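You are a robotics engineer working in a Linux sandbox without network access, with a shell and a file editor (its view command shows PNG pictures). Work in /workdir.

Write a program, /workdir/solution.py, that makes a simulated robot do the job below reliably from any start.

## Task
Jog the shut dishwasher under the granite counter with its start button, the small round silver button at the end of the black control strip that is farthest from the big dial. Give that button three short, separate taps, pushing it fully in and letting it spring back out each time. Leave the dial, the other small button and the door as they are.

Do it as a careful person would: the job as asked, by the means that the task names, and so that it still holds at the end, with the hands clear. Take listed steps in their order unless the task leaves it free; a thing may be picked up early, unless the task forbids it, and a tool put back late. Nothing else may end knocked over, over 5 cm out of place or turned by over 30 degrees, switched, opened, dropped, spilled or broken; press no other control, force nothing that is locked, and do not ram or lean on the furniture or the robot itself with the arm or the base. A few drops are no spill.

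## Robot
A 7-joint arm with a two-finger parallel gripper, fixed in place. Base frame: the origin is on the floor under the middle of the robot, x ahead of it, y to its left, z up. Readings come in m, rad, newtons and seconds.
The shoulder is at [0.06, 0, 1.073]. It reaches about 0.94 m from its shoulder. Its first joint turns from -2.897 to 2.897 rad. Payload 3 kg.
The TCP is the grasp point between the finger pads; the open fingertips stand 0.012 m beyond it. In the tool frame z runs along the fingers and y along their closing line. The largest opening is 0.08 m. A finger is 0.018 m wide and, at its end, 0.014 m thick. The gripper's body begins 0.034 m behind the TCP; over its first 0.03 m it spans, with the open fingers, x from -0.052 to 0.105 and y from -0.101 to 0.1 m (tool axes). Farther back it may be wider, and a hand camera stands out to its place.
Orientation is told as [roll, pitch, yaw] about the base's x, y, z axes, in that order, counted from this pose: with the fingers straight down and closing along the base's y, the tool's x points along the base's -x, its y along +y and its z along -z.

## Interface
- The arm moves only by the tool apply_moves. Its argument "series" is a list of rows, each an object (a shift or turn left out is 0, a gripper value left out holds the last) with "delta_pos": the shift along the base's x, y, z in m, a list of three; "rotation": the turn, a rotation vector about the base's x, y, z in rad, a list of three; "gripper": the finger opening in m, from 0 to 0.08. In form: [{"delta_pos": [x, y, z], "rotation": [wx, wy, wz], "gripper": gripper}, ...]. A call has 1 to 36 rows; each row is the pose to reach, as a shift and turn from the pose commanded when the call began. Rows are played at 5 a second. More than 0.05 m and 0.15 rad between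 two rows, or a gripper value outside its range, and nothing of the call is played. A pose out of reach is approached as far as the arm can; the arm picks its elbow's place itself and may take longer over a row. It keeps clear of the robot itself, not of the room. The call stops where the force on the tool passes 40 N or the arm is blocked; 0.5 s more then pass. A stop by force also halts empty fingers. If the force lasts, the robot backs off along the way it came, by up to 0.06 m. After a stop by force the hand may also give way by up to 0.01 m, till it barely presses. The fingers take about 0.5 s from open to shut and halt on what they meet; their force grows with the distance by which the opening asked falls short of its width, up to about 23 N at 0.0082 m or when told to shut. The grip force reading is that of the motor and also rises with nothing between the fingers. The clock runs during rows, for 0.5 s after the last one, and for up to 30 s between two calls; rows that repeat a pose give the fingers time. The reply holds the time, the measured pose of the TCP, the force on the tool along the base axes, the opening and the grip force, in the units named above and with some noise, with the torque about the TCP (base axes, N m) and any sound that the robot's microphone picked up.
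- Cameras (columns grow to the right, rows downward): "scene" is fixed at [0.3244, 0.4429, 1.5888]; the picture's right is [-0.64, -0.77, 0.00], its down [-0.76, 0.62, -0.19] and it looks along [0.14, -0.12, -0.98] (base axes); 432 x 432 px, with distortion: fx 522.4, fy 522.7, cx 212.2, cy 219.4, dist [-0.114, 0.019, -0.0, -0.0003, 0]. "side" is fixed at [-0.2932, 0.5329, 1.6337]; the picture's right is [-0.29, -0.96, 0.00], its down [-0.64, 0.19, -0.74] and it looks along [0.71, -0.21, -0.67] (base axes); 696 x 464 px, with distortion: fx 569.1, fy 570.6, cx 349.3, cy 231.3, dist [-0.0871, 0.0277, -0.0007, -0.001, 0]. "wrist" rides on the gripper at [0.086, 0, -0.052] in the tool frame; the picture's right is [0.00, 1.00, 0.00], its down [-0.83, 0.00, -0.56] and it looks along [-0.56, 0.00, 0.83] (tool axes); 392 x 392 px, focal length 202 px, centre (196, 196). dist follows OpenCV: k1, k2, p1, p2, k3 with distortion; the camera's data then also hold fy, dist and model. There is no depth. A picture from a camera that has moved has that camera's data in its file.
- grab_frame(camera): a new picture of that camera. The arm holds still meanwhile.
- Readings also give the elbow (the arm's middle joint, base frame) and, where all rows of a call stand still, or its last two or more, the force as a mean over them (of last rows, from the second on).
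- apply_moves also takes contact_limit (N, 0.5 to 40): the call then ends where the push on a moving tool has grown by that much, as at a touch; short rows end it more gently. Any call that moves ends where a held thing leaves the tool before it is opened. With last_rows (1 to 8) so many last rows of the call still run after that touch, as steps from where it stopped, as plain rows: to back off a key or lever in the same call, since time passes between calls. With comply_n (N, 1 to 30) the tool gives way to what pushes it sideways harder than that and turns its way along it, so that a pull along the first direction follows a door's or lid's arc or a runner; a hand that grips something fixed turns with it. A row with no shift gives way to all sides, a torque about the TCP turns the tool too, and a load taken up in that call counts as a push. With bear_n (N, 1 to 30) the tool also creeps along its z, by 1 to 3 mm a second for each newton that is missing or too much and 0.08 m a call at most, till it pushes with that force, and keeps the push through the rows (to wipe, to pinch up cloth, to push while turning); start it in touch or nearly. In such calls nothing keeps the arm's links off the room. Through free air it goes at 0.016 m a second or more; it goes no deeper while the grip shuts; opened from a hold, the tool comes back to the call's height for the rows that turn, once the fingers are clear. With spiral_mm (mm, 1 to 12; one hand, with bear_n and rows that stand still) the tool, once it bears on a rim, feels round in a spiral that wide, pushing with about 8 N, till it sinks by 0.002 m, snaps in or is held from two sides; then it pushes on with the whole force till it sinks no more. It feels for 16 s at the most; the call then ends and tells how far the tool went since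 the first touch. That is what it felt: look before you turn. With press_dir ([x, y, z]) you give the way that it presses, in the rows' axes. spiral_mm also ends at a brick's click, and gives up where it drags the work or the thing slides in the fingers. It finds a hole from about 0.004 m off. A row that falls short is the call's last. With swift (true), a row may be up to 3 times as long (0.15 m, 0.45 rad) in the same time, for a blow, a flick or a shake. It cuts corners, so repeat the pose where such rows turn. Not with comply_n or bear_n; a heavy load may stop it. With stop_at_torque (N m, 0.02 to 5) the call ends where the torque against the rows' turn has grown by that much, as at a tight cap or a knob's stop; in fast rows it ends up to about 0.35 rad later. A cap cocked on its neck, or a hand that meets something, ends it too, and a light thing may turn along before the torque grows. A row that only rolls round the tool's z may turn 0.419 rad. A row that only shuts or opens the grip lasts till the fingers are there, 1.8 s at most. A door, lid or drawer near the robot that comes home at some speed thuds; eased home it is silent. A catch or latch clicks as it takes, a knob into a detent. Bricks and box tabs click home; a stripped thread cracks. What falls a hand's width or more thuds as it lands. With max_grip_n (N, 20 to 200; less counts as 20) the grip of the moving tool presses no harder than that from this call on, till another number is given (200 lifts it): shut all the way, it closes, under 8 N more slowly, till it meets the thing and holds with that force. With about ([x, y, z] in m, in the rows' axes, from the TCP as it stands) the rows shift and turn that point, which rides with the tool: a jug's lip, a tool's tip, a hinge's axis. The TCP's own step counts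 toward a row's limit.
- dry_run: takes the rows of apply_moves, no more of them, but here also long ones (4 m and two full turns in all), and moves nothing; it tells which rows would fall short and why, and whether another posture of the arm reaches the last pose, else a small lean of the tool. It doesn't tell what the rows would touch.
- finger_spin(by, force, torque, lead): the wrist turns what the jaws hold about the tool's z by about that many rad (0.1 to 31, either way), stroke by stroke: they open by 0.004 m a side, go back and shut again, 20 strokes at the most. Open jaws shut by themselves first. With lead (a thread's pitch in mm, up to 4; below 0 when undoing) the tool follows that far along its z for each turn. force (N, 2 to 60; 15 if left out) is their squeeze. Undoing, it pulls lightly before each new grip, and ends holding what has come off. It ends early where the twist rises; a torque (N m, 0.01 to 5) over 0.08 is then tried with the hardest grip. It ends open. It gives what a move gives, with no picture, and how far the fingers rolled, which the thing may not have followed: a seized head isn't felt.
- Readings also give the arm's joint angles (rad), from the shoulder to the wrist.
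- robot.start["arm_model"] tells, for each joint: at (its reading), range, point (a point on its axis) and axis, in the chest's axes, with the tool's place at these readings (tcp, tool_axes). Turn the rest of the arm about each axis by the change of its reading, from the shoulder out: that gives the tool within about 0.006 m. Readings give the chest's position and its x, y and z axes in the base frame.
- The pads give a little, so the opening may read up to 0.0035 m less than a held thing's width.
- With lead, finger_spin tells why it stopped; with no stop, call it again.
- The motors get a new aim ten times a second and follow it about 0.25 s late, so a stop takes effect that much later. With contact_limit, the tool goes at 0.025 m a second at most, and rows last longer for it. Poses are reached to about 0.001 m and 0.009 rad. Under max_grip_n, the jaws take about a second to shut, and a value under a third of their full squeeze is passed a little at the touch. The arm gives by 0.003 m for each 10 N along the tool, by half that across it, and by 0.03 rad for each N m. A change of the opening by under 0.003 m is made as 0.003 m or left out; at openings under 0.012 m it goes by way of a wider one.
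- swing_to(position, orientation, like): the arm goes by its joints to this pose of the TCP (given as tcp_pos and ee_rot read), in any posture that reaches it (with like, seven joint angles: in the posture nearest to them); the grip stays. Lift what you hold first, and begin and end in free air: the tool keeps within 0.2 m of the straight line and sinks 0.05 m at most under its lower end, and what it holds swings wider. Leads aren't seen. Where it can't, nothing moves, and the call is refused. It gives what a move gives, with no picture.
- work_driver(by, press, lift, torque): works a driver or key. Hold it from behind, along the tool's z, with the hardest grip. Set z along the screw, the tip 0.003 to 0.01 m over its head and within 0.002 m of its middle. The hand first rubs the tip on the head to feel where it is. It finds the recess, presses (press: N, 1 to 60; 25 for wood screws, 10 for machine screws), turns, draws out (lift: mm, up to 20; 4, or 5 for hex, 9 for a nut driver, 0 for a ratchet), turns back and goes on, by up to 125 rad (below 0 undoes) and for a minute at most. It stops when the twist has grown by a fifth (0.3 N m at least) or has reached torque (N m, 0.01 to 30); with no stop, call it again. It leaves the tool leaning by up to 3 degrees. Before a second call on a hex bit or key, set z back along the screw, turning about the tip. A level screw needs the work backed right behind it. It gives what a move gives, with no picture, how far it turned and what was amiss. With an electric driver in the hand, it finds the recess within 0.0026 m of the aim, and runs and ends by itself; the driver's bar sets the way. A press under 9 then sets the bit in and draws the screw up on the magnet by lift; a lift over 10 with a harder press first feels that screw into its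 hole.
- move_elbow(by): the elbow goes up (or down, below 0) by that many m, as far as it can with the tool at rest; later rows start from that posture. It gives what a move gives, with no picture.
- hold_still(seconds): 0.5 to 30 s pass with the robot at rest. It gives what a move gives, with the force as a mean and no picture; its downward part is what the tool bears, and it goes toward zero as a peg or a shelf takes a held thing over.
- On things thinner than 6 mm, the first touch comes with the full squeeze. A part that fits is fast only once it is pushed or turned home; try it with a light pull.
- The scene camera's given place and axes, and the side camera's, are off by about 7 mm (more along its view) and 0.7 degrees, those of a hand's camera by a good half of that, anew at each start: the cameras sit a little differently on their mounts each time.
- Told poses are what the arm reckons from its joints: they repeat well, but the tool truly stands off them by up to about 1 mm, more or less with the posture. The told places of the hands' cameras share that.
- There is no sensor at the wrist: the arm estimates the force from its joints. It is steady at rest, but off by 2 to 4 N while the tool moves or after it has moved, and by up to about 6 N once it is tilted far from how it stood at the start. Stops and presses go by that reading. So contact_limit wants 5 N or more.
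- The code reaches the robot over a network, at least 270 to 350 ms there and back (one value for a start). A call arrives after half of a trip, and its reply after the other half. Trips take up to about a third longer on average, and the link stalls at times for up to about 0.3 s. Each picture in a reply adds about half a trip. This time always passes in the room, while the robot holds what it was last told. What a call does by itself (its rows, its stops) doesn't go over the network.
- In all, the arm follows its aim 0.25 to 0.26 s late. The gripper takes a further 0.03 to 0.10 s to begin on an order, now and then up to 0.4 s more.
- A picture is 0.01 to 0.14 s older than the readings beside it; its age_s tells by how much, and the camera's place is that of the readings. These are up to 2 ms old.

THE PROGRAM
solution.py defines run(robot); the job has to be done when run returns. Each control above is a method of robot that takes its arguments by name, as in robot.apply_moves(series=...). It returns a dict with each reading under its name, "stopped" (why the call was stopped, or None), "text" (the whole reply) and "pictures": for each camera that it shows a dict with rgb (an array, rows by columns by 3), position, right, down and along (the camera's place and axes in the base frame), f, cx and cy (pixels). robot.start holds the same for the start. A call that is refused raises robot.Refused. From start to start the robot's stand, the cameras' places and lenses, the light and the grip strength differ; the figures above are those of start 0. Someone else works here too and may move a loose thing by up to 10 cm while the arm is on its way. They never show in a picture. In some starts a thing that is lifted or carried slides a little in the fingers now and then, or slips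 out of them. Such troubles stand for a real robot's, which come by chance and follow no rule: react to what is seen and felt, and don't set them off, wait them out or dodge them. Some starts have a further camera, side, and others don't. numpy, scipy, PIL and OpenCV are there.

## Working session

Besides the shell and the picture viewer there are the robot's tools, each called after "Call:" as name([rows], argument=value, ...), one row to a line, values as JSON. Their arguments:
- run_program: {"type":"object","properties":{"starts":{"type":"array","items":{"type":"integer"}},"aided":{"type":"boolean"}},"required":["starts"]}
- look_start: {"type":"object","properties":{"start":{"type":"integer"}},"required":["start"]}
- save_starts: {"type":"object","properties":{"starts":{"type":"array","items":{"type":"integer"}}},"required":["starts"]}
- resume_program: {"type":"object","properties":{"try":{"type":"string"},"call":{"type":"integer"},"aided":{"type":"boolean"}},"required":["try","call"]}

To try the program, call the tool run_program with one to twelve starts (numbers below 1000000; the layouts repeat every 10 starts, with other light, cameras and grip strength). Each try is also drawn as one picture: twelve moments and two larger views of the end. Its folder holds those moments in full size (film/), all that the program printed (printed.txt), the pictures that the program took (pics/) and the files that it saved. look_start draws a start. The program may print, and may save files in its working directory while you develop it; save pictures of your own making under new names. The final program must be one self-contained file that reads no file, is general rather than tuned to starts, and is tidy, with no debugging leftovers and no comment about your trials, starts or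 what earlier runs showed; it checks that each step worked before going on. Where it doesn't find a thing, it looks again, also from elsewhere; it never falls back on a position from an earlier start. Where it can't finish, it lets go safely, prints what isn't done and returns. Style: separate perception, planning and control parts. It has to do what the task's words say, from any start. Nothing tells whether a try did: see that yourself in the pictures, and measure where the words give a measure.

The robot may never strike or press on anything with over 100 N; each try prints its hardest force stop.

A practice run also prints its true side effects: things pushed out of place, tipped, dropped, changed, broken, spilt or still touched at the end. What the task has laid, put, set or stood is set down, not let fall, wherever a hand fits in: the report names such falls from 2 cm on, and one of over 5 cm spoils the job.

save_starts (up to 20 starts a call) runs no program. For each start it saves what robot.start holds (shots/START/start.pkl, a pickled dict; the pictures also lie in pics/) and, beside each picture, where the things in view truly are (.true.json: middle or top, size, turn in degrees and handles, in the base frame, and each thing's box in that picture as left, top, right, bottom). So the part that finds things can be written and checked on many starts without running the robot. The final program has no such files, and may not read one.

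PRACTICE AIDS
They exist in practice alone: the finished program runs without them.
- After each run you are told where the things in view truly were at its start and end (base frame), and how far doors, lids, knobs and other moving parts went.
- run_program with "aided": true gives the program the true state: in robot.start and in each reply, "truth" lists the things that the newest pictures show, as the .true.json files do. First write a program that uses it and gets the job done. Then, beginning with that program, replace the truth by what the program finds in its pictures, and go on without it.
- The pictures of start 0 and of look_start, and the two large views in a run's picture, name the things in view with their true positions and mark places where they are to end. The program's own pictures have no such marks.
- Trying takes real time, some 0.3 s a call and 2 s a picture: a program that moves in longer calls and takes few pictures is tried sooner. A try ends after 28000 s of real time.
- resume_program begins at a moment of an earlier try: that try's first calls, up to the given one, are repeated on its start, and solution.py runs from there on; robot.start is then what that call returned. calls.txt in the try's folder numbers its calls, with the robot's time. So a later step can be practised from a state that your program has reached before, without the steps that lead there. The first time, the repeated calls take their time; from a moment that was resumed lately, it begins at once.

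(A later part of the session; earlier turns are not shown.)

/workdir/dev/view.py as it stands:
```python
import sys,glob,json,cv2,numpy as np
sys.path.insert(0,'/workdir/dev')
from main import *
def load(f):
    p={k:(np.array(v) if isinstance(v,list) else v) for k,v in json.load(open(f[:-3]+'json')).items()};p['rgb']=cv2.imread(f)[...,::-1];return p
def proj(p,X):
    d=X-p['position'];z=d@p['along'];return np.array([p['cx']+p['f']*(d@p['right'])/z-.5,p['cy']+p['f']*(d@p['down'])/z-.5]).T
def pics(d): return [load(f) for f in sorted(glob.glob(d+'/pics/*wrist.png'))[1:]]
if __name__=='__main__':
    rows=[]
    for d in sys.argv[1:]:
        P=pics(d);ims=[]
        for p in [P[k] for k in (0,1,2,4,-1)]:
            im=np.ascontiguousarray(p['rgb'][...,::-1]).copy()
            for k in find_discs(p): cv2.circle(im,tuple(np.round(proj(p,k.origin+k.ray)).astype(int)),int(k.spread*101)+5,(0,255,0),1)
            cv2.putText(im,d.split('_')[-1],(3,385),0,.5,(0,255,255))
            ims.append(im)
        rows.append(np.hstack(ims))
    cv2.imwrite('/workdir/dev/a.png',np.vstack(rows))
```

Call:
save_starts(starts=[160,161,162,163,164,165,166,167,168,169,170,171,172,173,174,175,176,177,178,179])

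```text
shots/160: start.pkl, pics/000_scene.true.json, pics/000_wrist.true.json, pics/000_side.true.json
shots/161: start.pkl, pics/000_scene.true.json, pics/000_wrist.true.json, pics/000_side.true.json
shots/162: start.pkl, pics/000_scene.true.json, pics/000_wrist.true.json, pics/000_side.true.json
shots/163: start.pkl, pics/000_scene.true.json, pics/000_wrist.true.json, pics/000_side.true.json
shots/164: start.pkl, pics/000_scene.true.json, pics/000_wrist.true.json, pics/000_side.true.json
shots/165: start.pkl, pics/000_scene.true.json, pics/000_wrist.true.json, pics/000_side.true.json
shots/166: start.pkl, pics/000_scene.true.json, pics/000_wrist.true.json, pics/000_side.true.json
shots/167: start.pkl, pics/000_scene.true.json, pics/000_wrist.true.json, pics/000_side.true.json
shots/168: start.pkl, pics/000_scene.true.json, pics/000_wrist.true.json, pics/000_side.true.json
shots/169: start.pkl, pics/000_scene.true.json, pics/000_wrist.true.json, pics/000_side.true.json
shots/170: start.pkl, pics/000_scene.true.json, pics/000_wrist.true.json, pics/000_side.true.json
shots/171: start.pkl, pics/000_scene.true.json, pics/000_wrist.true.json, pics/000_side.true.json
shots/172: start.pkl, pics/000_scene.true.json, pics/000_wrist.true.json, pics/000_side.true.json
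shots/173: start.pkl, pics/000_scene.true.json, pics/000_wrist.true.json, pics/000_side.true.json
shots/174: start.pkl, pics/000_scene.true.json, pics/000_wrist.true.json, pics/000_side.true.json
shots/175: start.pkl, pics/000_scene.true.json, pics/000_wrist.true.json, pics/000_side.true.json
shots/176: start.pkl, pics/000_scene.true.json, pics/000_wrist.true.json, pics/000_side.true.json
shots/177: start.pkl, pics/000_scene.true.json, pics/000_wrist.true.json, pics/000_side.true.json
shots/178: start.pkl, pics/000_scene.true.json, pics/000_wrist.true.json, pics/000_side.true.json
shots/179: start.pkl, pics/000_scene.true.json, pics/000_wrist.true.json, pics/000_side.true.json
```

```bash
cd /workdir; python3 dev/t2.py
```

```text
towel 271 [99.696 75.019 74.867]
2 ['scene'] [-0.031  0.009  4.    94.   ]
23 ['scene'] [-0.017 -0.033  5.    95.   ]
119 ['scene'] [-0.03  -0.053  4.    94.   ]
165 ['scene', 'side'] [ -0.013  -0.094  16.    106.   ]
177 ['scene'] [-0.018 -0.05   4.    94.   ]
177 ['scene', 'side'] [-0.03 -0.04  7.   97.  ]
50129 ['scene'] [-0.029 -0.048  3.    93.   ]
250131 ['scene', 'side'] [-0.033 -0.038  5.    95.   ]
250136 ['scene', 'side'] [ -0.02   -0.109  16.    106.   ]
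990154 ['scene'] [-0.017 -0.029  1.    91.   ]
1 120 [-0.051 -0.113  0.    90.   ] [-0.007  0.009  9.    99.   ]
2 120 [-0.059 -0.127 -1.    89.   ] [ -0.012  -0.038  16.    106.   ]
{(0.587, 0.453, 0.791, 1.0, 0.0, 0.0), (0.687, 0.353, 0.791, 1.0, 0.0, 0.0), (0.587, 0.353, 0.791, 1.0, 0.0, 0.0), (0.637, 0.403, 0.791, 1.0, 0.0, 0.0)} no side: [] granite greyness [0.832 0.842 0.848 0.85  0.852 0.859]
[  0.    -17.413   0.35    0.923  -0.194  -0.562  -0.677   2.182  -0.195
   0.621  -0.204  -0.002  -0.002  -0.003]
[990159.        93.956      0.547      1.028      1.599      0.106
      0.407      2.784      0.065      0.963      1.614      0.002
      0.002      0.002]
[     0.     27.     12.     13. 250139.     12.     27.    102.     27.
     13. 250139.      2.      7.      6.]
[990159.     23.    102. 990150.    116.    102.     23.  50122. 990156.
    107.     23.      6.      2.    109.]
```

```bash
cd /workdir && cat dev/main.py
```

```text
"""Give the dishwasher's start button three short taps.

The fixed cameras find the granite worktop. The wrist camera finds the dial and the two small
buttons under it and measures the start button from near by. The shut fingertips feel for the
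bare strip beside that button, which tells how deep a stroke must go, and then tap it.

Lengths are in m, angles in rad, forces in N; places and directions are in the base frame.
"""
from contextlib import suppress
from dataclasses import dataclass, replace
from itertools import combinations, permutations

import cv2
import numpy as np
from scipy.spatial import KDTree
from scipy.spatial.transform import Rotation

UP = np.array([0.0, 0.0, 1.0])

# The robot.
SHOULDER = np.array([0.06, 0.0, 0.0])       # on the floor under the first joint
FINGERS_DOWN = np.diag([-1.0, 1.0, -1.0])   # tool axes at zero roll, pitch and yaw
TIP_LENGTH = 0.012                          # from the TCP to the fingertips
TIP_HALF_WIDTH = 0.014                      # of the shut fingertips, along their closing line
ROW_SHIFT, ROW_TURN, MOST_ROWS = 0.03, 0.12, 36

# What is taken for granted about such a kitchen.
WORKTOP_HEIGHT = 0.9
APPLIANCE_WIDTH = 0.6
BUTTON_SIZES = (0.010, 0.025)
DIAL_SIZES = (0.030, 0.065)

# The taps. A stroke lists the fingertips' aims, one a row, as gaps to the strip: gently in and
# briskly out. Aiming just past the strip makes the springy arm bottom the button with some 10 N.
TAPS = 3
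REST_GAP = 0.009
STROKE = (0.0046, 0.0012, -0.0032, REST_GAP)
TOUCH_FORCE = 6.0
CLEAR_GAP = 0.15


class Unfinished(Exception):
    """The job cannot go on."""


class OutOfReach(Unfinished):
    """The arm fell short of a pose without meeting anything."""


class NotConfirmed(Exception):
    """A closer look or a touch did not bear out what was seen before."""


def unit(vector):
    return vector / np.linalg.norm(vector, axis=-1, keepdims=True)


def level(angle):
    """The horizontal direction at this angle from the base's x."""
    return np.array([np.cos(angle), np.sin(angle), 0.0])


def bearing(vector):
    return np.arctan2(vector[1], vector[0])


def turn(axis, angle):
    return Rotation.from_rotvec(axis * angle).as_matrix()


def turn_between(start, end):
    return Rotation.from_matrix(end @ start.T).as_rotvec()


# ---------------------------------------------------------------------------------- perception

@dataclass
class Edge:
    """The worktop's front edge."""
    near: np.ndarray        # its point nearest to the robot
    along: np.ndarray       # the way it runs on from there
    inward: np.ndarray


@dataclass
class Disc:
    """A light round spot on a dark ground, as one picture shows it."""
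    picture: dict
    ray: np.ndarray
    spread: float           # its diameter over its distance
    light: float

    @property
    def origin(self):
        return np.asarray(self.picture["position"], float)

    @property
    def across(self):
        """The projection onto the plane square to the ray."""
        return np.eye(3) - np.outer(self.ray, self.ray)

    def miss(self, point):
        """The angle by which the ray passes the point."""
        return np.linalg.norm(unit(point - self.origin) - self.ray)

    def size_at(self, point):
        return self.spread * np.linalg.norm(point - self.origin)


@dataclass
class Control:
    """A disc that two pictures place in the room."""
    centre: np.ndarray
    size: float
    disc: Disc


@dataclass
class Button:
    """The start button."""
    centre: np.ndarray
    size: float
    inward: np.ndarray      # the way it is pushed
    along: np.ndarray       # along the strip, toward the dial


def brightness(picture):
    return np.asarray(picture["rgb"], np.float32).mean(axis=2)


def camera_axes(picture):
    return np.column_stack([picture["right"], picture["down"], picture["along"]])


def pixel_rays(picture, pixels):
    """Unit rays through pixels given as (column, row)."""
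    lens = np.array([[picture["f"], 0.0, picture["cx"]],
                     [0.0, picture.get("fy", picture["f"]), picture["cy"]],
                     [0.0, 0.0, 1.0]])
    distortion = np.asarray(picture.get("dist", np.zeros(5)), float)
    pixels = np.asarray(pixels, float).reshape(-1, 1, 2) + 0.5
    flat = cv2.undistortPoints(pixels, lens, distortion).reshape(-1, 2)
    return unit(np.column_stack([flat, np.ones(len(flat))]) @ camera_axes(picture).T)


def brightness_at(picture, points):
    """What a picture without distortion shows at these points."""
    local = (points - picture["position"]) @ camera_axes(picture)
    pixels = picture["f"] * local[:, :2] / local[:, 2:] + (picture["cx"], picture["cy"])
    shade = brightness(picture)
    columns, rows = np.clip(pixels.astype(int), 0, np.array(shade.shape[::-1]) - 1).T
    return shade[rows, columns]


def find_granite(picture):
    """Points of the largest grey, densely speckled area, taken to lie at worktop height."""
    shade = np.log(cv2.GaussianBlur(brightness(picture), (0, 0), 0.8) + 30.0)
    speckled = np.sqrt(np.abs(cv2.cornerMinEigenVal(shade, 5))) > 0.03
    dense = cv2.blur(speckled.astype(np.float32), (15, 15)) > 0.7
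    colour = cv2.blur(np.asarray(picture["rgb"], np.float32), (15, 15))
    grey = colour.min(axis=2) > 0.68 * colour.max(axis=2)
    stone = cv2.morphologyEx((dense & grey).astype(np.uint8), cv2.MORPH_OPEN,
                             cv2.getStructuringElement(cv2.MORPH_ELLIPSE, (21, 21)))
    count, labels, stats, _ = cv2.connectedComponentsWithStats(stone)
    areas = stats[1:, cv2.CC_STAT_AREA]
    if count < 2 or areas.max() < 0.01 * stone.size:
        return np.empty((0, 3))
    rays = pixel_rays(picture, np.argwhere(labels == 1 + areas.argmax())[::7, ::-1])
    rays = rays[rays[:, 2] < -0.1]
    return picture["position"] + rays * (WORKTOP_HEIGHT - picture["position"][2]) / rays[:, 2:]


def find_front_edge(pictures):
    """The straight edge of the granite that faces the robot most squarely, or None.

    The first picture that shows granite leads; the others count where they show the same slab.
    """
    patches = [patch for patch in map(find_granite, pictures) if len(patch) > 100]
    if not patches:
        return None
    slab = KDTree(patches[0])
    granite = np.vstack([patch for patch in patches if slab.query(patch)[0].min() < 0.03])
    best, best_score = None, 0.0
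    for angle in np.radians(np.arange(-180, 180)):
        inward, along = level(angle), level(angle + np.pi / 2)
        depths = (granite - SHOULDER) @ inward
        distance = np.partition(depths, 10)[10]
        low, high = np.percentile((granite[depths < distance + 0.015] - SHOULDER) @ along, (2, 98))
        score = distance * min(high - low, 0.25)
        if distance > 0.3 and high - low > 0.15 and score > best_score:
            near = SHOULDER + distance * inward + np.clip(0.0, low, high) * along
            best = Edge(near + WORKTOP_HEIGHT * UP, along * np.copysign(1.0, low + high), inward)
            best_score = score
    return best


def round_spots(shade, threshold):
    """Yields (misfit, centre, half axes, brightness) of elliptical spots over the threshold.

    The misfit is least where the threshold lies halfway between the spot and its ground.
    """
    _, labels, stats, _ = cv2.connectedComponentsWithStats((shade > threshold).astype(np.uint8))
    for label, (left, top, width, height, area) in enumerate(stats):
        margin = 5 + max(width, height) // 5
        if (label == 0 or not 50 <= area <= 20000 or area < 0.55 * width * height
                or min(left, top) < margin or left + width + margin > shade.shape[1]
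                or top + height + margin > shade.shape[0]):
            continue
        window = np.s_[top - margin:top + height + margin, left - margin:left + width + margin]
        inside = labels[window] == label
        pixels = np.argwhere(inside)[:, ::-1]
        variances, axes = np.linalg.eigh(np.cov(pixels.T))
        radii = 2.0 * np.sqrt(np.abs(variances))
        if radii[0] < 0.45 * radii[1] or area < 0.95 * np.pi * radii.prod():
            continue
        away = cv2.distanceTransform((~inside).astype(np.uint8), cv2.DIST_L2, 3)
        ring = shade[window][(away > 3) & (away <= margin)]
        light, ground = np.median(shade[window][inside]), np.median(ring)
        if light - ground < 8 or np.percentile(ring, 70) > 0.7 * light:
            continue
        yield (abs((threshold - ground) / (light - ground) - 0.5),
               pixels.mean(axis=0) + (left - margin, top - margin), (axes * radii).T, light)


def find_discs(picture):
    """Every light round spot on a dark ground in the picture."""
    shade = cv2.resize(brightness(picture), None, fx=2, fy=2, interpolation=cv2.INTER_CUBIC)
    shade = cv2.GaussianBlur(shade, (0, 0), 1.0)
    spots = [spot for threshold in np.geomspace(10, 220, 34)
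             for spot in round_spots(shade, threshold)]
    centres, discs = [], []
    for misfit, centre, half_axes, light in sorted(spots, key=lambda spot: spot[0]):
        radius = np.linalg.norm(half_axes[1])
        if misfit > 0.3 or any(np.linalg.norm(centre - other) < radius for other in centres):
            continue
        centres.append(centre)
        rays = pixel_rays(picture, (np.vstack([centre, centre + half_axes]) - 0.5) / 2)
        discs.append(Disc(picture, rays[0], 2.0 * np.linalg.norm(rays[1:] - rays[0], 2), light))
    return discs


def pair_up(first, second):
    """The controls whose discs in two pictures agree in place and size."""
    controls = []
    for a in first:
        for b in second:
            if np.linalg.norm(a.ray - b.ray) < 0.1:
                continue
            centre = np.linalg.solve(a.across + b.across, a.across @ a.origin + b.across @ b.origin)
            sizes = a.size_at(centre), b.size_at(centre)
            if max(a.miss(centre), b.miss(centre)) < 0.008 and max(sizes) < 1.3 * min(sizes):
                controls.append(Control(centre, np.mean(sizes), b))
    return controls


def strip_misfit(dial, other, start):
    """How ill three controls fit the control strip; None where they don't fit at all.

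    The strip has two like buttons at one height, one near the dial and one far from it, with
    the dial about on their line and nothing light between it and the far one.
    """
    near, far = (np.linalg.norm(button.centre - dial.centre) for button in (other, start))
    if not (0.7 * dial.size < near < 0.5 * far and 0.15 < far < APPLIANCE_WIDTH):
        return None
    off_line = np.cross(dial.centre - start.centre, unit(other.centre - start.centre))
    between = start.centre + np.outer(np.linspace(0.1, 0.7, 60), dial.centre - start.centre)
    lightest = np.percentile(brightness_at(start.disc.picture, between), 90)
    misfits = np.abs([(other.centre[2] - start.centre[2]) / 0.014,
                      np.log(other.size / start.size) / 0.25,
                      np.log(other.disc.light / start.disc.light) / 0.7,
                      np.linalg.norm(off_line) / 0.035,
                      lightest / start.disc.light / 0.7])
    return misfits.sum() if misfits.max() < 1.0 else None


def find_start_button(views):
    """The small button farthest from the dial, from the discs of several pictures, or None."""
    fits = []
    for first, second in combinations(views, 2):
        controls = [c for c in pair_up(first, second) if c.centre[2] < WORKTOP_HEIGHT - 0.03]
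        dials = [c for c in controls if DIAL_SIZES[0] < c.size < DIAL_SIZES[1]]
        buttons = [c for c in controls if BUTTON_SIZES[0] < c.size < BUTTON_SIZES[1]]
        for dial in dials:
            for other, start in permutations(buttons, 2):
                misfit = strip_misfit(dial, other, start)
                if misfit is not None:
                    fits.append((misfit, other, start))
    if not fits:
        return None
    _, other, start = min(fits, key=lambda fit: fit[0])
    along = level(bearing(other.centre - start.centre))
    inward = np.cross(along, UP)
    return Button(start.centre, start.size, inward * np.sign(inward @ start.disc.ray), along)


def sight(picture, button):
    """The button's disc in a picture from near by, or None."""
    distance = np.linalg.norm(button.centre - picture["position"])
    discs = [disc for disc in find_discs(picture)
             if disc.miss(button.centre) * distance < button.size
             and 0.7 < disc.size_at(button.centre) / button.size < 1.25]
    return min(discs, key=lambda disc: disc.miss(button.centre), default=None)


def locate(discs):
    """Where the rays to one disc meet, and by how much the worst of them misses.

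    The camera's shift on its mount is solved for as well; pictures from a rolled hand show it.
    """
    matrix = np.vstack([np.hstack([d.across, -d.across @ camera_axes(d.picture)]) for d in discs])
    wanted = np.concatenate([d.across @ d.origin for d in discs])
    small_shift = np.hstack([np.zeros((3, 3)), 0.08 * np.eye(3)])
    solution = np.linalg.lstsq(np.vstack([matrix, small_shift]),
                               np.concatenate([wanted, np.zeros(3)]), rcond=None)[0]
    return solution[:3], np.linalg.norm((matrix @ solution - wanted).reshape(-1, 3), axis=1).max()


def seen_depth(disc, button):
    """How far behind the button's centre the disc's ray passes the button's axis."""
    axis = disc.across @ button.inward
    return axis @ (disc.origin - button.centre) / (axis @ axis)


# ------------------------------------------------------------------------------------ planning

@dataclass
class Pose:
    position: np.ndarray
    axes: np.ndarray


def level_hand(direction):
    """Tool axes with the fingers along a horizontal direction and the camera on top.

    That keeps the camera away from the door's handle and its view on the strip.
    """
    return np.column_stack([UP, np.cross(direction, UP), direction])


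def rows_apart(start, end):
    return max(np.linalg.norm(end.position - start.position) / ROW_SHIFT,
               np.linalg.norm(turn_between(start.axes, end.axes)) / ROW_TURN)


def straight_path(start, end):
    """Poses from start to end, one a row."""
    shift, rotation = end.position - start.position, turn_between(start.axes, end.axes)
    rows = int(rows_apart(start, end)) + 1
    return [Pose(start.position + part * shift, turn(rotation, part) @ start.axes)
            for part in np.arange(1, rows + 1) / rows]


def swing_route(start, azimuth, yaw):
    """Waypoints that draw the hand in and carry it round the robot above the worktop."""
    radius, height = 0.43, WORKTOP_HEIGHT + 0.1
    azimuths = np.linspace(bearing(start.position - SHOULDER), azimuth, 5)
    yaws = np.linspace(bearing(-start.axes[:, 0]), yaw, 5)
    return [Pose(SHOULDER + radius * level(a) + height * UP, turn(UP, y) @ FINGERS_DOWN)
            for a, y in zip(azimuths, yaws)]


def route_to_front(start, first_view):
    """Brings the hand before the worktop, turned so that it can tip up with the camera on top."""
    return swing_route(start, bearing(first_view.position - SHOULDER),
                       bearing(first_view.axes[:, 2]) + np.pi / 2)


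def survey_poses(edge):
    """Places from which to look under the worktop's edge, in the order to be tried."""
    poses = []
    for along, back, below, aim in ((0.15, 0.25, 0.04, 0.5), (0.28, 0.25, 0.04, 0.5),
                                    (0.20, 0.22, 0.09, 0.3), (0.08, 0.22, 0.03, 0.2),
                                    (0.30, 0.20, 0.09, 0.5), (0.24, 0.28, 0.13, 0.6)):
        position = edge.near + along * edge.along - back * edge.inward - below * UP
        target = edge.near + aim * APPLIANCE_WIDTH * edge.along + 0.15 * edge.inward
        poses.append(Pose(position, level_hand(level(bearing(target - position)))))
    return poses


def facing(button, gap, aside=0.0, roll=0.0):
    """The pose with the fingertips this far before the button's centre, pointing inward."""
    return Pose(button.centre - (gap + TIP_LENGTH) * button.inward + aside * button.along,
                turn(button.inward, roll) @ level_hand(button.inward))


def gap_at(button, position):
    """How far the fingertips stand before the button's centre with the TCP here."""
    return (button.centre - position) @ button.inward - TIP_LENGTH


def measuring_poses(button):
    return [facing(button, 0.10, aside=0.05), facing(button, 0.10, aside=-0.05),
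            facing(button, 0.07, roll=0.6), facing(button, 0.07, roll=-0.6)]


def checking_pose(button):
    return facing(button, 0.03)


# ------------------------------------------------------------------------------------- control

class Arm:
    """Moves the shut hand through poses and keeps track of where it is."""

    def __init__(self, robot):
        self.robot = robot
        self.reading = robot.start
        self.pose = self.measured_pose()

    def measured_pose(self):
        return Pose(np.array(self.reading["tcp_pos"], float),
                    Rotation.from_euler("xyz", self.reading["ee_rot"]).as_matrix() @ FINGERS_DOWN)

    def play(self, poses, **options):
        """Plays the poses as the rows of one call; True if the hand got to the last one."""
        series = [{"delta_pos": (pose.position - self.pose.position).tolist(),
                   "rotation": turn_between(self.pose.axes, pose.axes).tolist(),
                   "gripper": 0.0} for pose in poses]
        self.reading = self.robot.apply_moves(series=series, **options)
        measured, asked = self.measured_pose(), poses[-1]
        aligned = np.linalg.norm(turn_between(measured.axes, asked.axes)) < 0.05
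        arrived = (aligned and not self.reading["stopped"]
                   and np.linalg.norm(measured.position - asked.position) < 0.004)
        # Rows count from the commanded pose. The measured one scatters about it, and roll, pitch
        # and yaw read coarsely for a level hand, so what was asked is trusted where it came true.
        trust = 0.6 if arrived else 0.0
        self.pose = Pose(trust * asked.position + (1.0 - trust) * measured.position,
                         asked.axes if aligned else measured.axes)
        return arrived

    def move(self, *waypoints):
        """Goes through free air; where it can't, it backs away and gives up."""
        path = [self.pose]
        for waypoint in waypoints:
            path += straight_path(path[-1], waypoint)
        path.append(path[-1])
        for first in range(1, len(path), MOST_ROWS):
            rows = path[first:first + MOST_ROWS]
            arrived = self.play(rows)
            if not arrived and not self.reading["stopped"] and rows_apart(self.pose, rows[-1]) < 2:
                arrived = self.play(straight_path(self.pose, rows[-1]))
            if not arrived:
                reason = self.reading["stopped"] or "it fell short"
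                reached = np.argmin([rows_apart(self.pose, pose) for pose in path])
                self.play(straight_path(self.pose, path[max(reached - 2, 0)]))
                trouble = Unfinished if "force" in reason or "block" in reason else OutOfReach
                raise trouble(f"the arm did not get where it was sent ({reason})")

    def look(self, camera="wrist"):
        return self.robot.grab_frame(camera=camera)["pictures"][camera]


def seek_worktop(arm):
    """The worktop's front edge; swings the hand about for new pictures while it isn't seen."""
    pictures = arm.robot.start["pictures"]
    fixed = [name for name in ("scene", "side") if name in pictures]
    edge = find_front_edge([pictures[name] for name in fixed])
    for azimuth in (0.0, 0.7, 1.4, -0.7):
        if edge is not None:
            break
        arm.move(*swing_route(arm.pose, azimuth, azimuth))
        edge = find_front_edge([arm.look(name) for name in fixed + ["wrist"]])
    if edge is None:
        raise Unfinished("the granite worktop was not found")
    return edge


def look_at_button(arm, button):
    """The button's disc in a new wrist picture, with a second try; None if it isn't seen."""
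    return sight(arm.look(), button) or sight(arm.look(), button)


def measure_button(arm, button):
    """The button as measured from near by, and its disc as seen from straight ahead."""
    discs = []
    for pose in measuring_poses(button):
        arm.move(pose)
        disc = look_at_button(arm, button)
        if disc is not None:
            discs.append(disc)
    if len(discs) < 3:
        raise NotConfirmed("the button was not seen from near by")
    centre, scatter = locate(discs)
    if scatter > 0.002:
        raise NotConfirmed("the views of the button disagree")
    button = replace(button, centre=centre, size=np.median([d.size_at(centre) for d in discs]))
    arm.move(checking_pose(button))
    ahead = look_at_button(arm, button)
    if ahead is None or locate(discs + [ahead])[1] > 0.003:
        raise NotConfirmed("the button is not straight ahead of the fingertips")
    return button, ahead


def feel_strip(arm, button):
    """Touches the bare strip beside the button; returns the fingertips' gap there."""
    aside = button.size / 2 + TIP_HALF_WIDTH + 0.007
    hover, deepest, step = 0.020, -0.022, 0.0015
    arm.move(facing(button, hover, aside))
    strip = previous = None
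    for _ in range(5):
        gaps = np.arange(gap_at(button, arm.pose.position) - step, deepest, -step)
        poses = [facing(button, gap, aside) for gap in gaps]
        if not poses or arm.play(poses, contact_limit=TOUCH_FORCE):
            break
        # The force reading can stop the hand in free air; only a surface stops it twice.
        gap = gap_at(button, arm.pose.position)
        if previous is not None and abs(gap - previous) < 0.0007:
            strip = min(gap, previous)
            break
        previous = gap
    arm.move(facing(button, hover, aside))
    if strip is None or strip > 0.012:
        raise NotConfirmed("the strip was not felt where it was seen")
    return strip


def seek_button(arm, edge):
    """Looks from one place after another till the start button is found, measured and felt for.

    Returns the button, its disc as seen from straight ahead and the gap at the strip.
    """
    poses = survey_poses(edge)
    arm.move(*route_to_front(arm.pose, poses[0]))
    views = []
    for pose in poses:
        with suppress(OutOfReach):
            arm.move(pose)
        views.append(find_discs(arm.look()))
        button = find_start_button(views)
        if button is None:
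            continue
        try:
            button, ahead = measure_button(arm, button)
            return button, ahead, feel_strip(arm, button)
        except NotConfirmed as doubt:
            print(f"Looking again: {doubt}.")
            arm.move(facing(button, CLEAR_GAP))
            del views[:-1]
    raise Unfinished("the start button was not found")


def tap(arm, button, strip):
    """One stroke in and out in a single call; True if the button was heard to click."""
    if not arm.play([facing(button, strip + gap) for gap in STROKE]):
        raise Unfinished(f"a stroke did not run its course ({arm.reading['stopped']})")
    return "click" in str(arm.reading.get("heard"))


def jog(arm, button, ahead, strip):
    """Gives the taps and checks that the button stands out again.

    The microphone can miss a click, so a silent stroke to the felt depth is not repeated:
    that could make a fourth tap.
    """
    if arm.reading["width"] > 0.004:
        raise Unfinished("the fingers did not shut")
    arm.move(facing(button, strip + REST_GAP))
    clicks = 0
    for number in range(1, TAPS + 1):
        clicked = tap(arm, button, strip)
        clicks += clicked
        print(f"Tap {number} of {TAPS}: {'clicked' if clicked else 'no click heard'}.")
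    arm.move(checking_pose(button))
    after = look_at_button(arm, button)
    if clicks == 0:
        raise Unfinished("no stroke was heard to work the button")
    if after is None or seen_depth(after, button) - seen_depth(ahead, button) > 0.0007:
        raise Unfinished("the button was not seen to stand out again")


def run(robot):
    arm = Arm(robot)
    try:
        button, ahead, strip = seek_button(arm, seek_worktop(arm))
        print(f"Start button at {button.centre.round(4).tolist()}.")
        try:
            jog(arm, button, ahead, strip)
        finally:
            arm.move(facing(button, CLEAR_GAP))
    except (Unfinished, robot.Refused) as trouble:
        print(f"Not done: the start button's three taps are not confirmed, as {trouble}.")
    else:
        print("Done: three taps, the button is out again and the hand is clear.")
```

```bash
cd /workdir && cat dev/t2.py; echo ------; cat dev/log.py; echo ------; cat dev/inject.py; echo -----; ls runs | tail -30
```

```text
import sys,pickle,os,json,time;sys.path.insert(0,'/workdir/dev')
from view import *
np.set_printoptions(precision=3,suppress=True)
p=load('runs/013_start10039/pics/012_wrist.png');print('towel',len(find_granite(p)),p['rgb'][40:90,370:390].mean((0,1)))
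R={1:[],2:[]};B=set();noside=[];T=[];G=[]
for i in sorted(map(int,os.listdir('shots'))):
    s=pickle.load(open(f'shots/{i}/start.pkl','rb'))
    t=json.load(open(f'shots/{i}/pics/000_scene.true.json'))['things'][0];b=np.array(t['centre']);B.add((*t['centre'],*t['axis']))
    if 'side' not in s['pictures']: noside.append(i)
    T.append([i,np.degrees(bearing(s['tcp_pos']-SHOULDER)),np.linalg.norm((s['tcp_pos']-SHOULDER)[:2]),s['tcp_pos'][2],*s['joint angles'],*s['ee_rot']])
    for c in ('scene','side'):
        if c in s['pictures']:
            q=s['pictures'][c];uv=np.round(proj(q,b+[.05,0,.129])).astype(int);m=q['rgb'][max(uv[1]-10,0):uv[1]+10,max(uv[0]-10,0):uv[0]+10].mean((0,1));G.append(m.min()/m.max())
    for cams in (['scene'],['scene','side']):
        e=find_front_edge([s['pictures'][c] for c in cams if c in s['pictures']])
        if e is None: print(i,cams,None);continue
        v=np.r_[(e.near-b)[:2],np.degrees(bearing(e.inward)),np.degrees(bearing(e.along))];R[len(cams)].append(v)
        if abs(v[1]+.1)>.045 or abs(v[2])>10 or abs(v[0]+.03)>.03: print(i,cams,v)
for k in R: print(k,len(R[k]),np.min(R[k],0),np.max(R[k],0))
T=np.array(T);print(B,'no side:',noside,'granite greyness',np.sort(G)[:6]);print(T.min(0),T.max(0),T[T.argmin(0),0],T[T.argmax(0),0],sep='\n')
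------


_run = run
def run(robot):
    class P:
        start=robot.start; Refused=robot.Refused
        def grab_frame(s,**k): return robot.grab_frame(**k)
        def apply_moves(s,**k):
            r=robot.apply_moves(**k)
            extra=[l[:60] for l in r['text'].split('\n') if l.split(':')[0] not in ('time','tcp_pos','ee_rot','contact_force','ft_torque','width','grip_force','joint angles','elbow','chest position','chest axes',"joints allow a turn about the tool's z of",'mean force')]
            with open('log.txt','a') as f: print(r['time'],len(k['series']),r['tcp_pos'],r['contact_force'],np.round(r['joint angles'],2).tolist(),extra,file=f)
            return r
    _run(P())
------


_n={'edge':0,'btn':0,'feel':0}
_fe,_fs,_feel=find_front_edge,find_start_button,feel_strip
def find_front_edge(g):
    _n['edge']+=1;e=_fe(g);print('edge',e and (e.near.round(3),round(np.degrees(bearing(e.inward)))))
    return e if _n['edge']>=5 else None
def find_start_button(v):
    _n['btn']+=1;b=_fs(v[-2:]);print('btn',b and (b.centre.round(3),round(np.degrees(bearing(b.inward)),1)))
    return _fs(v) if _n['btn'] in (2,6) else None
def feel_strip(arm,b):
    _n['feel']+=1
    if _n['feel']==1: raise NotConfirmed('injected')
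    return _feel(arm,b)
-----
003_start14
004_start14
005_start14
006_start14
007_start14
008_start14
009_start14
010_start0
010_start1
010_start2
010_start23
010_start27
010_start8
011_start0
012_start0
013_start10039
013_start18
013_start20
013_start25
```

```bash
cd /workdir && sed -i 's/> 0.68 \* colour.max/> 0.78 * colour.max/' dev/main.py && cp dev/main.py solution.py && time python3 dev/t2.py; cat dev/view.py
```

```text
towel 0 [99.696 75.019 74.867]
2 ['scene'] [-0.029  0.008  4.    94.   ]
23 ['scene'] [-0.018 -0.032  5.    95.   ]
119 ['scene'] [-0.026 -0.053  5.    95.   ]
165 ['scene', 'side'] [ -0.018  -0.088  13.    103.   ]
177 ['scene'] [-0.018 -0.05   4.    94.   ]
177 ['scene', 'side'] [-0.027 -0.046  8.    98.   ]
50129 ['scene'] [-0.029 -0.048  3.    93.   ]
250131 ['scene', 'side'] [-0.036 -0.018  4.    94.   ]
250136 ['scene', 'side'] [ -0.018  -0.109  17.    107.   ]
990154 ['scene'] [-0.018 -0.028 -1.    89.   ]
1 120 [-0.049 -0.113 -1.    89.   ] [-0.007  0.008  9.    99.   ]
2 120 [-0.059 -0.128  0.    90.   ] [ -0.011  -0.018  17.    107.   ]
{(0.587, 0.453, 0.791, 1.0, 0.0, 0.0), (0.687, 0.353, 0.791, 1.0, 0.0, 0.0), (0.587, 0.353, 0.791, 1.0, 0.0, 0.0), (0.637, 0.403, 0.791, 1.0, 0.0, 0.0)} no side: [] granite greyness [0.832 0.842 0.848 0.85  0.852 0.859]
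[  0.    -17.413   0.35    0.923  -0.194  -0.562  -0.677   2.182  -0.195
   0.621  -0.204  -0.002  -0.002  -0.003]
[990159.        93.956      0.547      1.028      1.599      0.106
      0.407      2.784      0.065      0.963      1.614      0.002
      0.002      0.002]
[     0.     27.     12.     13. 250139.     12.     27.    102.     27.
     13. 250139.      2.      7.      6.]
[990159.     23.    102. 990150.    116.    102.     23.  50122. 990156.
    107.     23.      6.      2.    109.]
import sys,glob,json,cv2,numpy as np
sys.path.insert(0,'/workdir/dev')
from main import *
def load(f):
    p={k:(np.array(v) if isinstance(v,list) else v) for k,v in json.load(open(f[:-3]+'json')).items()};p['rgb']=cv2.imread(f)[...,::-1];return p
def proj(p,X):
    d=X-p['position'];z=d@p['along'];return np.array([p['cx']+p['f']*(d@p['right'])/z-.5,p['cy']+p['f']*(d@p['down'])/z-.5]).T
def pics(d): return [load(f) for f in sorted(glob.glob(d+'/pics/*wrist.png'))[1:]]
if __name__=='__main__':
    rows=[]
    for d in sys.argv[1:]:
        P=pics(d);ims=[]
        for p in [P[k] for k in (0,1,2,4,-1)]:
            im=np.ascontiguousarray(p['rgb'][...,::-1]).copy()
            for k in find_discs(p): cv2.circle(im,tuple(np.round(proj(p,k.origin+k.ray)).astype(int)),int(k.spread*101)+5,(0,255,0),1)
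            cv2.putText(im,d.split('_')[-1],(3,385),0,.5,(0,255,255))
            ims.append(im)
        rows.append(np.hstack(ims))
    cv2.imwrite('/workdir/dev/a.png',np.vstack(rows))
real	0m19.187s
user	0m18.852s
sys	0m0.416s
```

Call:
run_program(starts=[165,250136,177,250131,12,102,116,250139,990156])

```text
start 165: the program ran to its end; ended at 47 s after 26 calls; force stops 0; side effects: none; picture: runs/018_start165/film.png
truly, at the start (base frame, m): dishwasher start button middle [0.637, 0.403, 0.791], slid to -0.0 (shut 0.0, open 0.002)
truly, at the end (base frame, m): dishwasher start button middle [0.637, 0.403, 0.791], slid to -0.0 (shut 0.0, open 0.002); dishwasher program dial middle [0.628, 0.683, 0.797], turned to 0.0 degrees (shut 0.0, open 240.0); dishwasher power button middle [0.637, 0.743, 0.791], slid to -0.0 (shut 0.0, open 0.002); cereal bowl middle [0.8, 0.51, 0.954], turned -180.0 degrees; dishwasher door middle [0.674, 0.643, 0.477], turned to -0.0 degrees (shut 0.0, open 88.0)
truly, parts that move: dishwasher start button slides from 0 (shut) to 2 (open) mm: -0 at the start, -0 to -0 on the way, -0 at the end; dishwasher program dial turns from 0 (shut) to 240 (open) degrees: 0 at the start, 0 to 0 on the way, 0 at the end; dishwasher power button slides from 0 (shut) to 2 (open) mm: -0 at the start, -0 to -0 on the way, -0 at the end; dishwasher door turns from 0 (shut) to 88 (open) degrees: -0 at the start, -0 to -0 on the way, -0 at the end
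Start button at [0.6338, 0.4029, 0.791].
Tap 1 of 3: clicked.
Tap 2 of 3: clicked.
Tap 3 of 3: clicked.
Done: three taps, the button is out again and the hand is clear.

start 250136: the program ran to its end; ended at 50 s after 26 calls; force stops 0; side effects: none; picture: runs/018_start250136/film.png
truly, at the start (base frame, m): dishwasher start button middle [0.587, 0.453, 0.791], slid to -0.0 (shut 0.0, open 0.002)
truly, at the end (base frame, m): dishwasher start button middle [0.587, 0.453, 0.791], slid to -0.0 (shut 0.0, open 0.002); dishwasher program dial middle [0.578, 0.733, 0.797], turned to 0.0 degrees (shut 0.0, open 240.0); dishwasher power button middle [0.587, 0.793, 0.791], slid to -0.0 (shut 0.0, open 0.002); cereal bowl middle [0.75, 0.56, 0.954], turned -180.0 degrees; dishwasher door middle [0.624, 0.693, 0.477], turned to -0.0 degrees (shut 0.0, open 88.0)
truly, parts that move: dishwasher start button slides from 0 (shut) to 2 (open) mm: -0 at the start, -0 to -0 on the way, -0 at the end; dishwasher program dial turns from 0 (shut) to 240 (open) degrees: 0 at the start, 0 to 0 on the way, 0 at the end; dishwasher power button slides from 0 (shut) to 2 (open) mm: -0 at the start, -0 to -0 on the way, -0 at the end; dishwasher door turns from 0 (shut) to 88 (open) degrees: -0 at the start, -0 to -0 on the way, -0 at the end
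Start button at [0.5787, 0.4534, 0.7912].
Tap 1 of 3: clicked.
Tap 2 of 3: clicked.
Tap 3 of 3: clicked.
Done: three taps, the button is out again and the hand is clear.

start 177: the program ran to its end; ended at 48 s after 26 calls; force stops 0; side effects: none; picture: runs/018_start177/film.png
truly, at the start (base frame, m): dishwasher start button middle [0.687, 0.353, 0.791], slid to -0.0 (shut 0.0, open 0.002); cereal bowl middle [0.85, 0.46, 0.954], turned 180.0 degrees; dishwasher program dial middle [0.678, 0.633, 0.797], turned to 0.0 degrees (shut 0.0, open 240.0)
truly, at the end (base frame, m): dishwasher start button middle [0.687, 0.353, 0.791], slid to -0.0 (shut 0.0, open 0.002); dishwasher program dial middle [0.678, 0.633, 0.797], turned to 0.0 degrees (shut 0.0, open 240.0); cereal bowl middle [0.85, 0.46, 0.954], turned 180.0 degrees; dishwasher power button middle [0.687, 0.693, 0.791], slid to -0.0 (shut 0.0, open 0.002); dishwasher door middle [0.725, 0.593, 0.477], turned to -0.0 degrees (shut 0.0, open 88.0)
truly, parts that move: dishwasher start button slides from 0 (shut) to 2 (open) mm: -0 at the start, -0 to -0 on the way, -0 at the end; dishwasher program dial turns from 0 (shut) to 240 (open) degrees: 0 at the start, 0 to 0 on the way, 0 at the end; dishwasher power button slides from 0 (shut) to 2 (open) mm: -0 at the start, -0 to -0 on the way, -0 at the end; dishwasher door turns from 0 (shut) to 88 (open) degrees: -0 at the start, -0 to -0 on the way, -0 at the end
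Start button at [0.6882, 0.3529, 0.7919].
Tap 1 of 3: clicked.
Tap 2 of 3: clicked.
Tap 3 of 3: clicked.
Done: three taps, the button is out again and the hand is clear.

start 250131: the program ran to its end; ended at 48 s after 26 calls; force stops 0; side effects: none; picture: runs/018_start250131/film.png
truly, at the start (base frame, m): dishwasher start button middle [0.687, 0.353, 0.791], slid to -0.0 (shut 0.0, open 0.002); dishwasher program dial middle [0.678, 0.633, 0.797], turned to 0.0 degrees (shut 0.0, open 240.0); cereal bowl middle [0.85, 0.46, 0.954], turned 180.0 degrees
truly, at the end (base frame, m): dishwasher start button middle [0.687, 0.353, 0.791], slid to -0.0 (shut 0.0, open 0.002); dishwasher program dial middle [0.678, 0.633, 0.797], turned to 0.0 degrees (shut 0.0, open 240.0); cereal bowl middle [0.85, 0.46, 0.954], turned 180.0 degrees; dishwasher power button middle [0.687, 0.693, 0.791], slid to -0.0 (shut 0.0, open 0.002); dishwasher door middle [0.725, 0.593, 0.477], turned to -0.0 degrees (shut 0.0, open 88.0)
truly, parts that move: dishwasher start button slides from 0 (shut) to 2 (open) mm: -0 at the start, -0 to -0 on the way, -0 at the end; dishwasher program dial turns from 0 (shut) to 240 (open) degrees: 0 at the start, 0 to 0 on the way, 0 at the end; dishwasher power button slides from 0 (shut) to 2 (open) mm: -0 at the start, -0 to -0 on the way, -0 at the end; dishwasher door turns from 0 (shut) to 88 (open) degrees: -0 at the start, -0 to -0 on the way, -0 at the end
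Start button at [0.6894, 0.3527, 0.7919].
Tap 1 of 3: clicked.
Tap 2 of 3: clicked.
Tap 3 of 3: clicked.
Done: three taps, the button is out again and the hand is clear.

start 12: the program ran to its end; ended at 46 s after 24 calls; force stops 1, the hardest at 40 N; side effects: dishwasher start was pressed out of turn; picture: runs/018_start12/film.png
truly, at the start (base frame, m): dishwasher start button middle [0.637, 0.403, 0.791], slid to -0.0 (shut 0.0, open 0.002)
truly, at the end (base frame, m): dishwasher start button middle [0.637, 0.403, 0.791], slid to -0.0 (shut 0.0, open 0.002); dishwasher program dial middle [0.628, 0.683, 0.797], turned to 0.0 degrees (shut 0.0, open 240.0); dishwasher power button middle [0.637, 0.743, 0.791], slid to -0.0 (shut 0.0, open 0.002); cereal bowl middle [0.8, 0.51, 0.954], turned 180.0 degrees; dishwasher door middle [0.675, 0.643, 0.477], turned to -0.0 degrees (shut 0.0, open 88.0)
truly, parts that move: dishwasher start button slides from 0 (shut) to 2 (open) mm: -0 at the start, -0 to 0.9 on the way, -0 at the end; dishwasher program dial turns from 0 (shut) to 240 (open) degrees: 0 at the start, 0 to 0 on the way, 0 at the end; dishwasher power button slides from 0 (shut) to 2 (open) mm: -0 at the start, -0 to -0 on the way, -0 at the end; dishwasher door turns from 0 (shut) to 88 (open) degrees: -0 at the start, -0 to 0.1 on the way, -0 at the end
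Start button at [0.6371, 0.4023, 0.7912].
Tap 1 of 3: clicked.
Not done: the start button's three taps are not confirmed, as a stroke did not run its course (stopped in row 4: the force on the tool passed its limit at 40 N (the readings are from after the stop); the commanded pose is now the measured one).

start 102: the program ran to its end; ended at 48 s after 26 calls; force stops 0; side effects: none; picture: runs/018_start102/film.png
truly, at the start (base frame, m): dishwasher start button middle [0.637, 0.403, 0.791], slid to -0.0 (shut 0.0, open 0.002)
truly, at the end (base frame, m): dishwasher start button middle [0.637, 0.403, 0.791], slid to -0.0 (shut 0.0, open 0.002); dishwasher program dial middle [0.628, 0.683, 0.797], turned to 0.0 degrees (shut 0.0, open 240.0); dishwasher power button middle [0.637, 0.743, 0.791], slid to -0.0 (shut 0.0, open 0.002); cereal bowl middle [0.8, 0.51, 0.954], turned 180.0 degrees; dishwasher door middle [0.675, 0.643, 0.477], turned to -0.0 degrees (shut 0.0, open 88.0)
truly, parts that move: dishwasher start button slides from 0 (shut) to 2 (open) mm: -0 at the start, -0 to -0 on the way, -0 at the end; dishwasher program dial turns from 0 (shut) to 240 (open) degrees: 0 at the start, 0 to 0 on the way, 0 at the end; dishwasher power button slides from 0 (shut) to 2 (open) mm: -0 at the start, -0 to -0 on the way, -0 at the end; dishwasher door turns from 0 (shut) to 88 (open) degrees: -0 at the start, -0 to -0 on the way, -0 at the end
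Start button at [0.6339, 0.4032, 0.7918].
Tap 1 of 3: clicked.
Tap 2 of 3: clicked.
Tap 3 of 3: clicked.
Done: three taps, the button is out again and the hand is clear.

start 116: the program ran to its end; ended at 46 s after 26 calls; force stops 0; side effects: none; picture: runs/018_start116/film.png
truly, at the start (base frame, m): dishwasher start button middle [0.587, 0.453, 0.791], slid to -0.0 (shut 0.0, open 0.002)
truly, at the end (base frame, m): dishwasher start button middle [0.587, 0.453, 0.791], slid to -0.0 (shut 0.0, open 0.002); dishwasher program dial middle [0.578, 0.733, 0.797], turned to 0.0 degrees (shut 0.0, open 240.0); cereal bowl middle [0.75, 0.56, 0.954], turned 180.0 degrees; dishwasher power button middle [0.587, 0.793, 0.791], slid to -0.0 (shut 0.0, open 0.002); dishwasher door middle [0.625, 0.693, 0.477], turned to -0.0 degrees (shut 0.0, open 88.0)
truly, parts that move: dishwasher start button slides from 0 (shut) to 2 (open) mm: -0 at the start, -0 to -0 on the way, -0 at the end; dishwasher program dial turns from 0 (shut) to 240 (open) degrees: 0 at the start, 0 to 0 on the way, 0 at the end; dishwasher power button slides from 0 (shut) to 2 (open) mm: -0 at the start, -0 to -0 on the way, -0 at the end; dishwasher door turns from 0 (shut) to 88 (open) degrees: -0 at the start, -0 to -0 on the way, -0 at the end
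Start button at [0.5919, 0.4538, 0.7916].
Tap 1 of 3: clicked.
Tap 2 of 3: clicked.
Tap 3 of 3: clicked.
Done: three taps, the button is out again and the hand is clear.

start 250139: the program ran to its end; ended at 47 s after 26 calls; force stops 0; side effects: none; picture: runs/018_start250139/film.png
truly, at the start (base frame, m): dishwasher start button middle [0.687, 0.353, 0.791], slid to -0.0 (shut 0.0, open 0.002)
truly, at the end (base frame, m): dishwasher start button middle [0.687, 0.353, 0.791], slid to -0.0 (shut 0.0, open 0.002); dishwasher program dial middle [0.678, 0.633, 0.797], turned to 0.0 degrees (shut 0.0, open 240.0); dishwasher power button middle [0.687, 0.693, 0.791], slid to -0.0 (shut 0.0, open 0.002); cereal bowl middle [0.85, 0.46, 0.954], turned -180.0 degrees; dishwasher door middle [0.724, 0.593, 0.477], turned to -0.0 degrees (shut 0.0, open 88.0)
truly, parts that move: dishwasher start button slides from 0 (shut) to 2 (open) mm: -0 at the start, -0 to -0 on the way, -0 at the end; dishwasher program dial turns from 0 (shut) to 240 (open) degrees: 0 at the start, 0 to 0 on the way, 0 at the end; dishwasher power button slides from 0 (shut) to 2 (open) mm: -0 at the start, -0 to -0 on the way, -0 at the end; dishwasher door turns from 0 (shut) to 88 (open) degrees: -0 at the start, -0 to -0 on the way, -0 at the end
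Start button at [0.6856, 0.3544, 0.792].
Tap 1 of 3: clicked.
Tap 2 of 3: clicked.
Tap 3 of 3: clicked.
Done: three taps, the button is out again and the hand is clear.

start 990156: the program ran to its end; ended at 49 s after 26 calls; force stops 0; side effects: none; picture: runs/018_start990156/film.png
truly, at the start (base frame, m): dishwasher start button middle [0.587, 0.453, 0.791], slid to -0.0 (shut 0.0, open 0.002)
truly, at the end (base frame, m): dishwasher start button middle [0.587, 0.453, 0.791], slid to -0.0 (shut 0.0, open 0.002); dishwasher program dial middle [0.578, 0.733, 0.797], turned to 0.0 degrees (shut 0.0, open 240.0); dishwasher power button middle [0.587, 0.793, 0.791], slid to -0.0 (shut 0.0, open 0.002); cereal bowl middle [0.75, 0.56, 0.954], turned -180.0 degrees; dishwasher door middle [0.624, 0.693, 0.477], turned to -0.0 degrees (shut 0.0, open 88.0)
truly, parts that move: dishwasher start button slides from 0 (shut) to 2 (open) mm: -0 at the start, -0 to -0 on the way, -0 at the end; dishwasher program dial turns from 0 (shut) to 240 (open) degrees: 0 at the start, 0 to 0 on the way, 0 at the end; dishwasher power button slides from 0 (shut) to 2 (open) mm: -0 at the start, -0 to -0 on the way, -0 at the end; dishwasher door turns from 0 (shut) to 88 (open) degrees: -0 at the start, -0 to -0 on the way, -0 at the end
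Start button at [0.5787, 0.4537, 0.7915].
Tap 1 of 3: clicked.
Tap 2 of 3: clicked.
Tap 3 of 3: clicked.
Done: three taps, the button is out again and the hand is clear.
```

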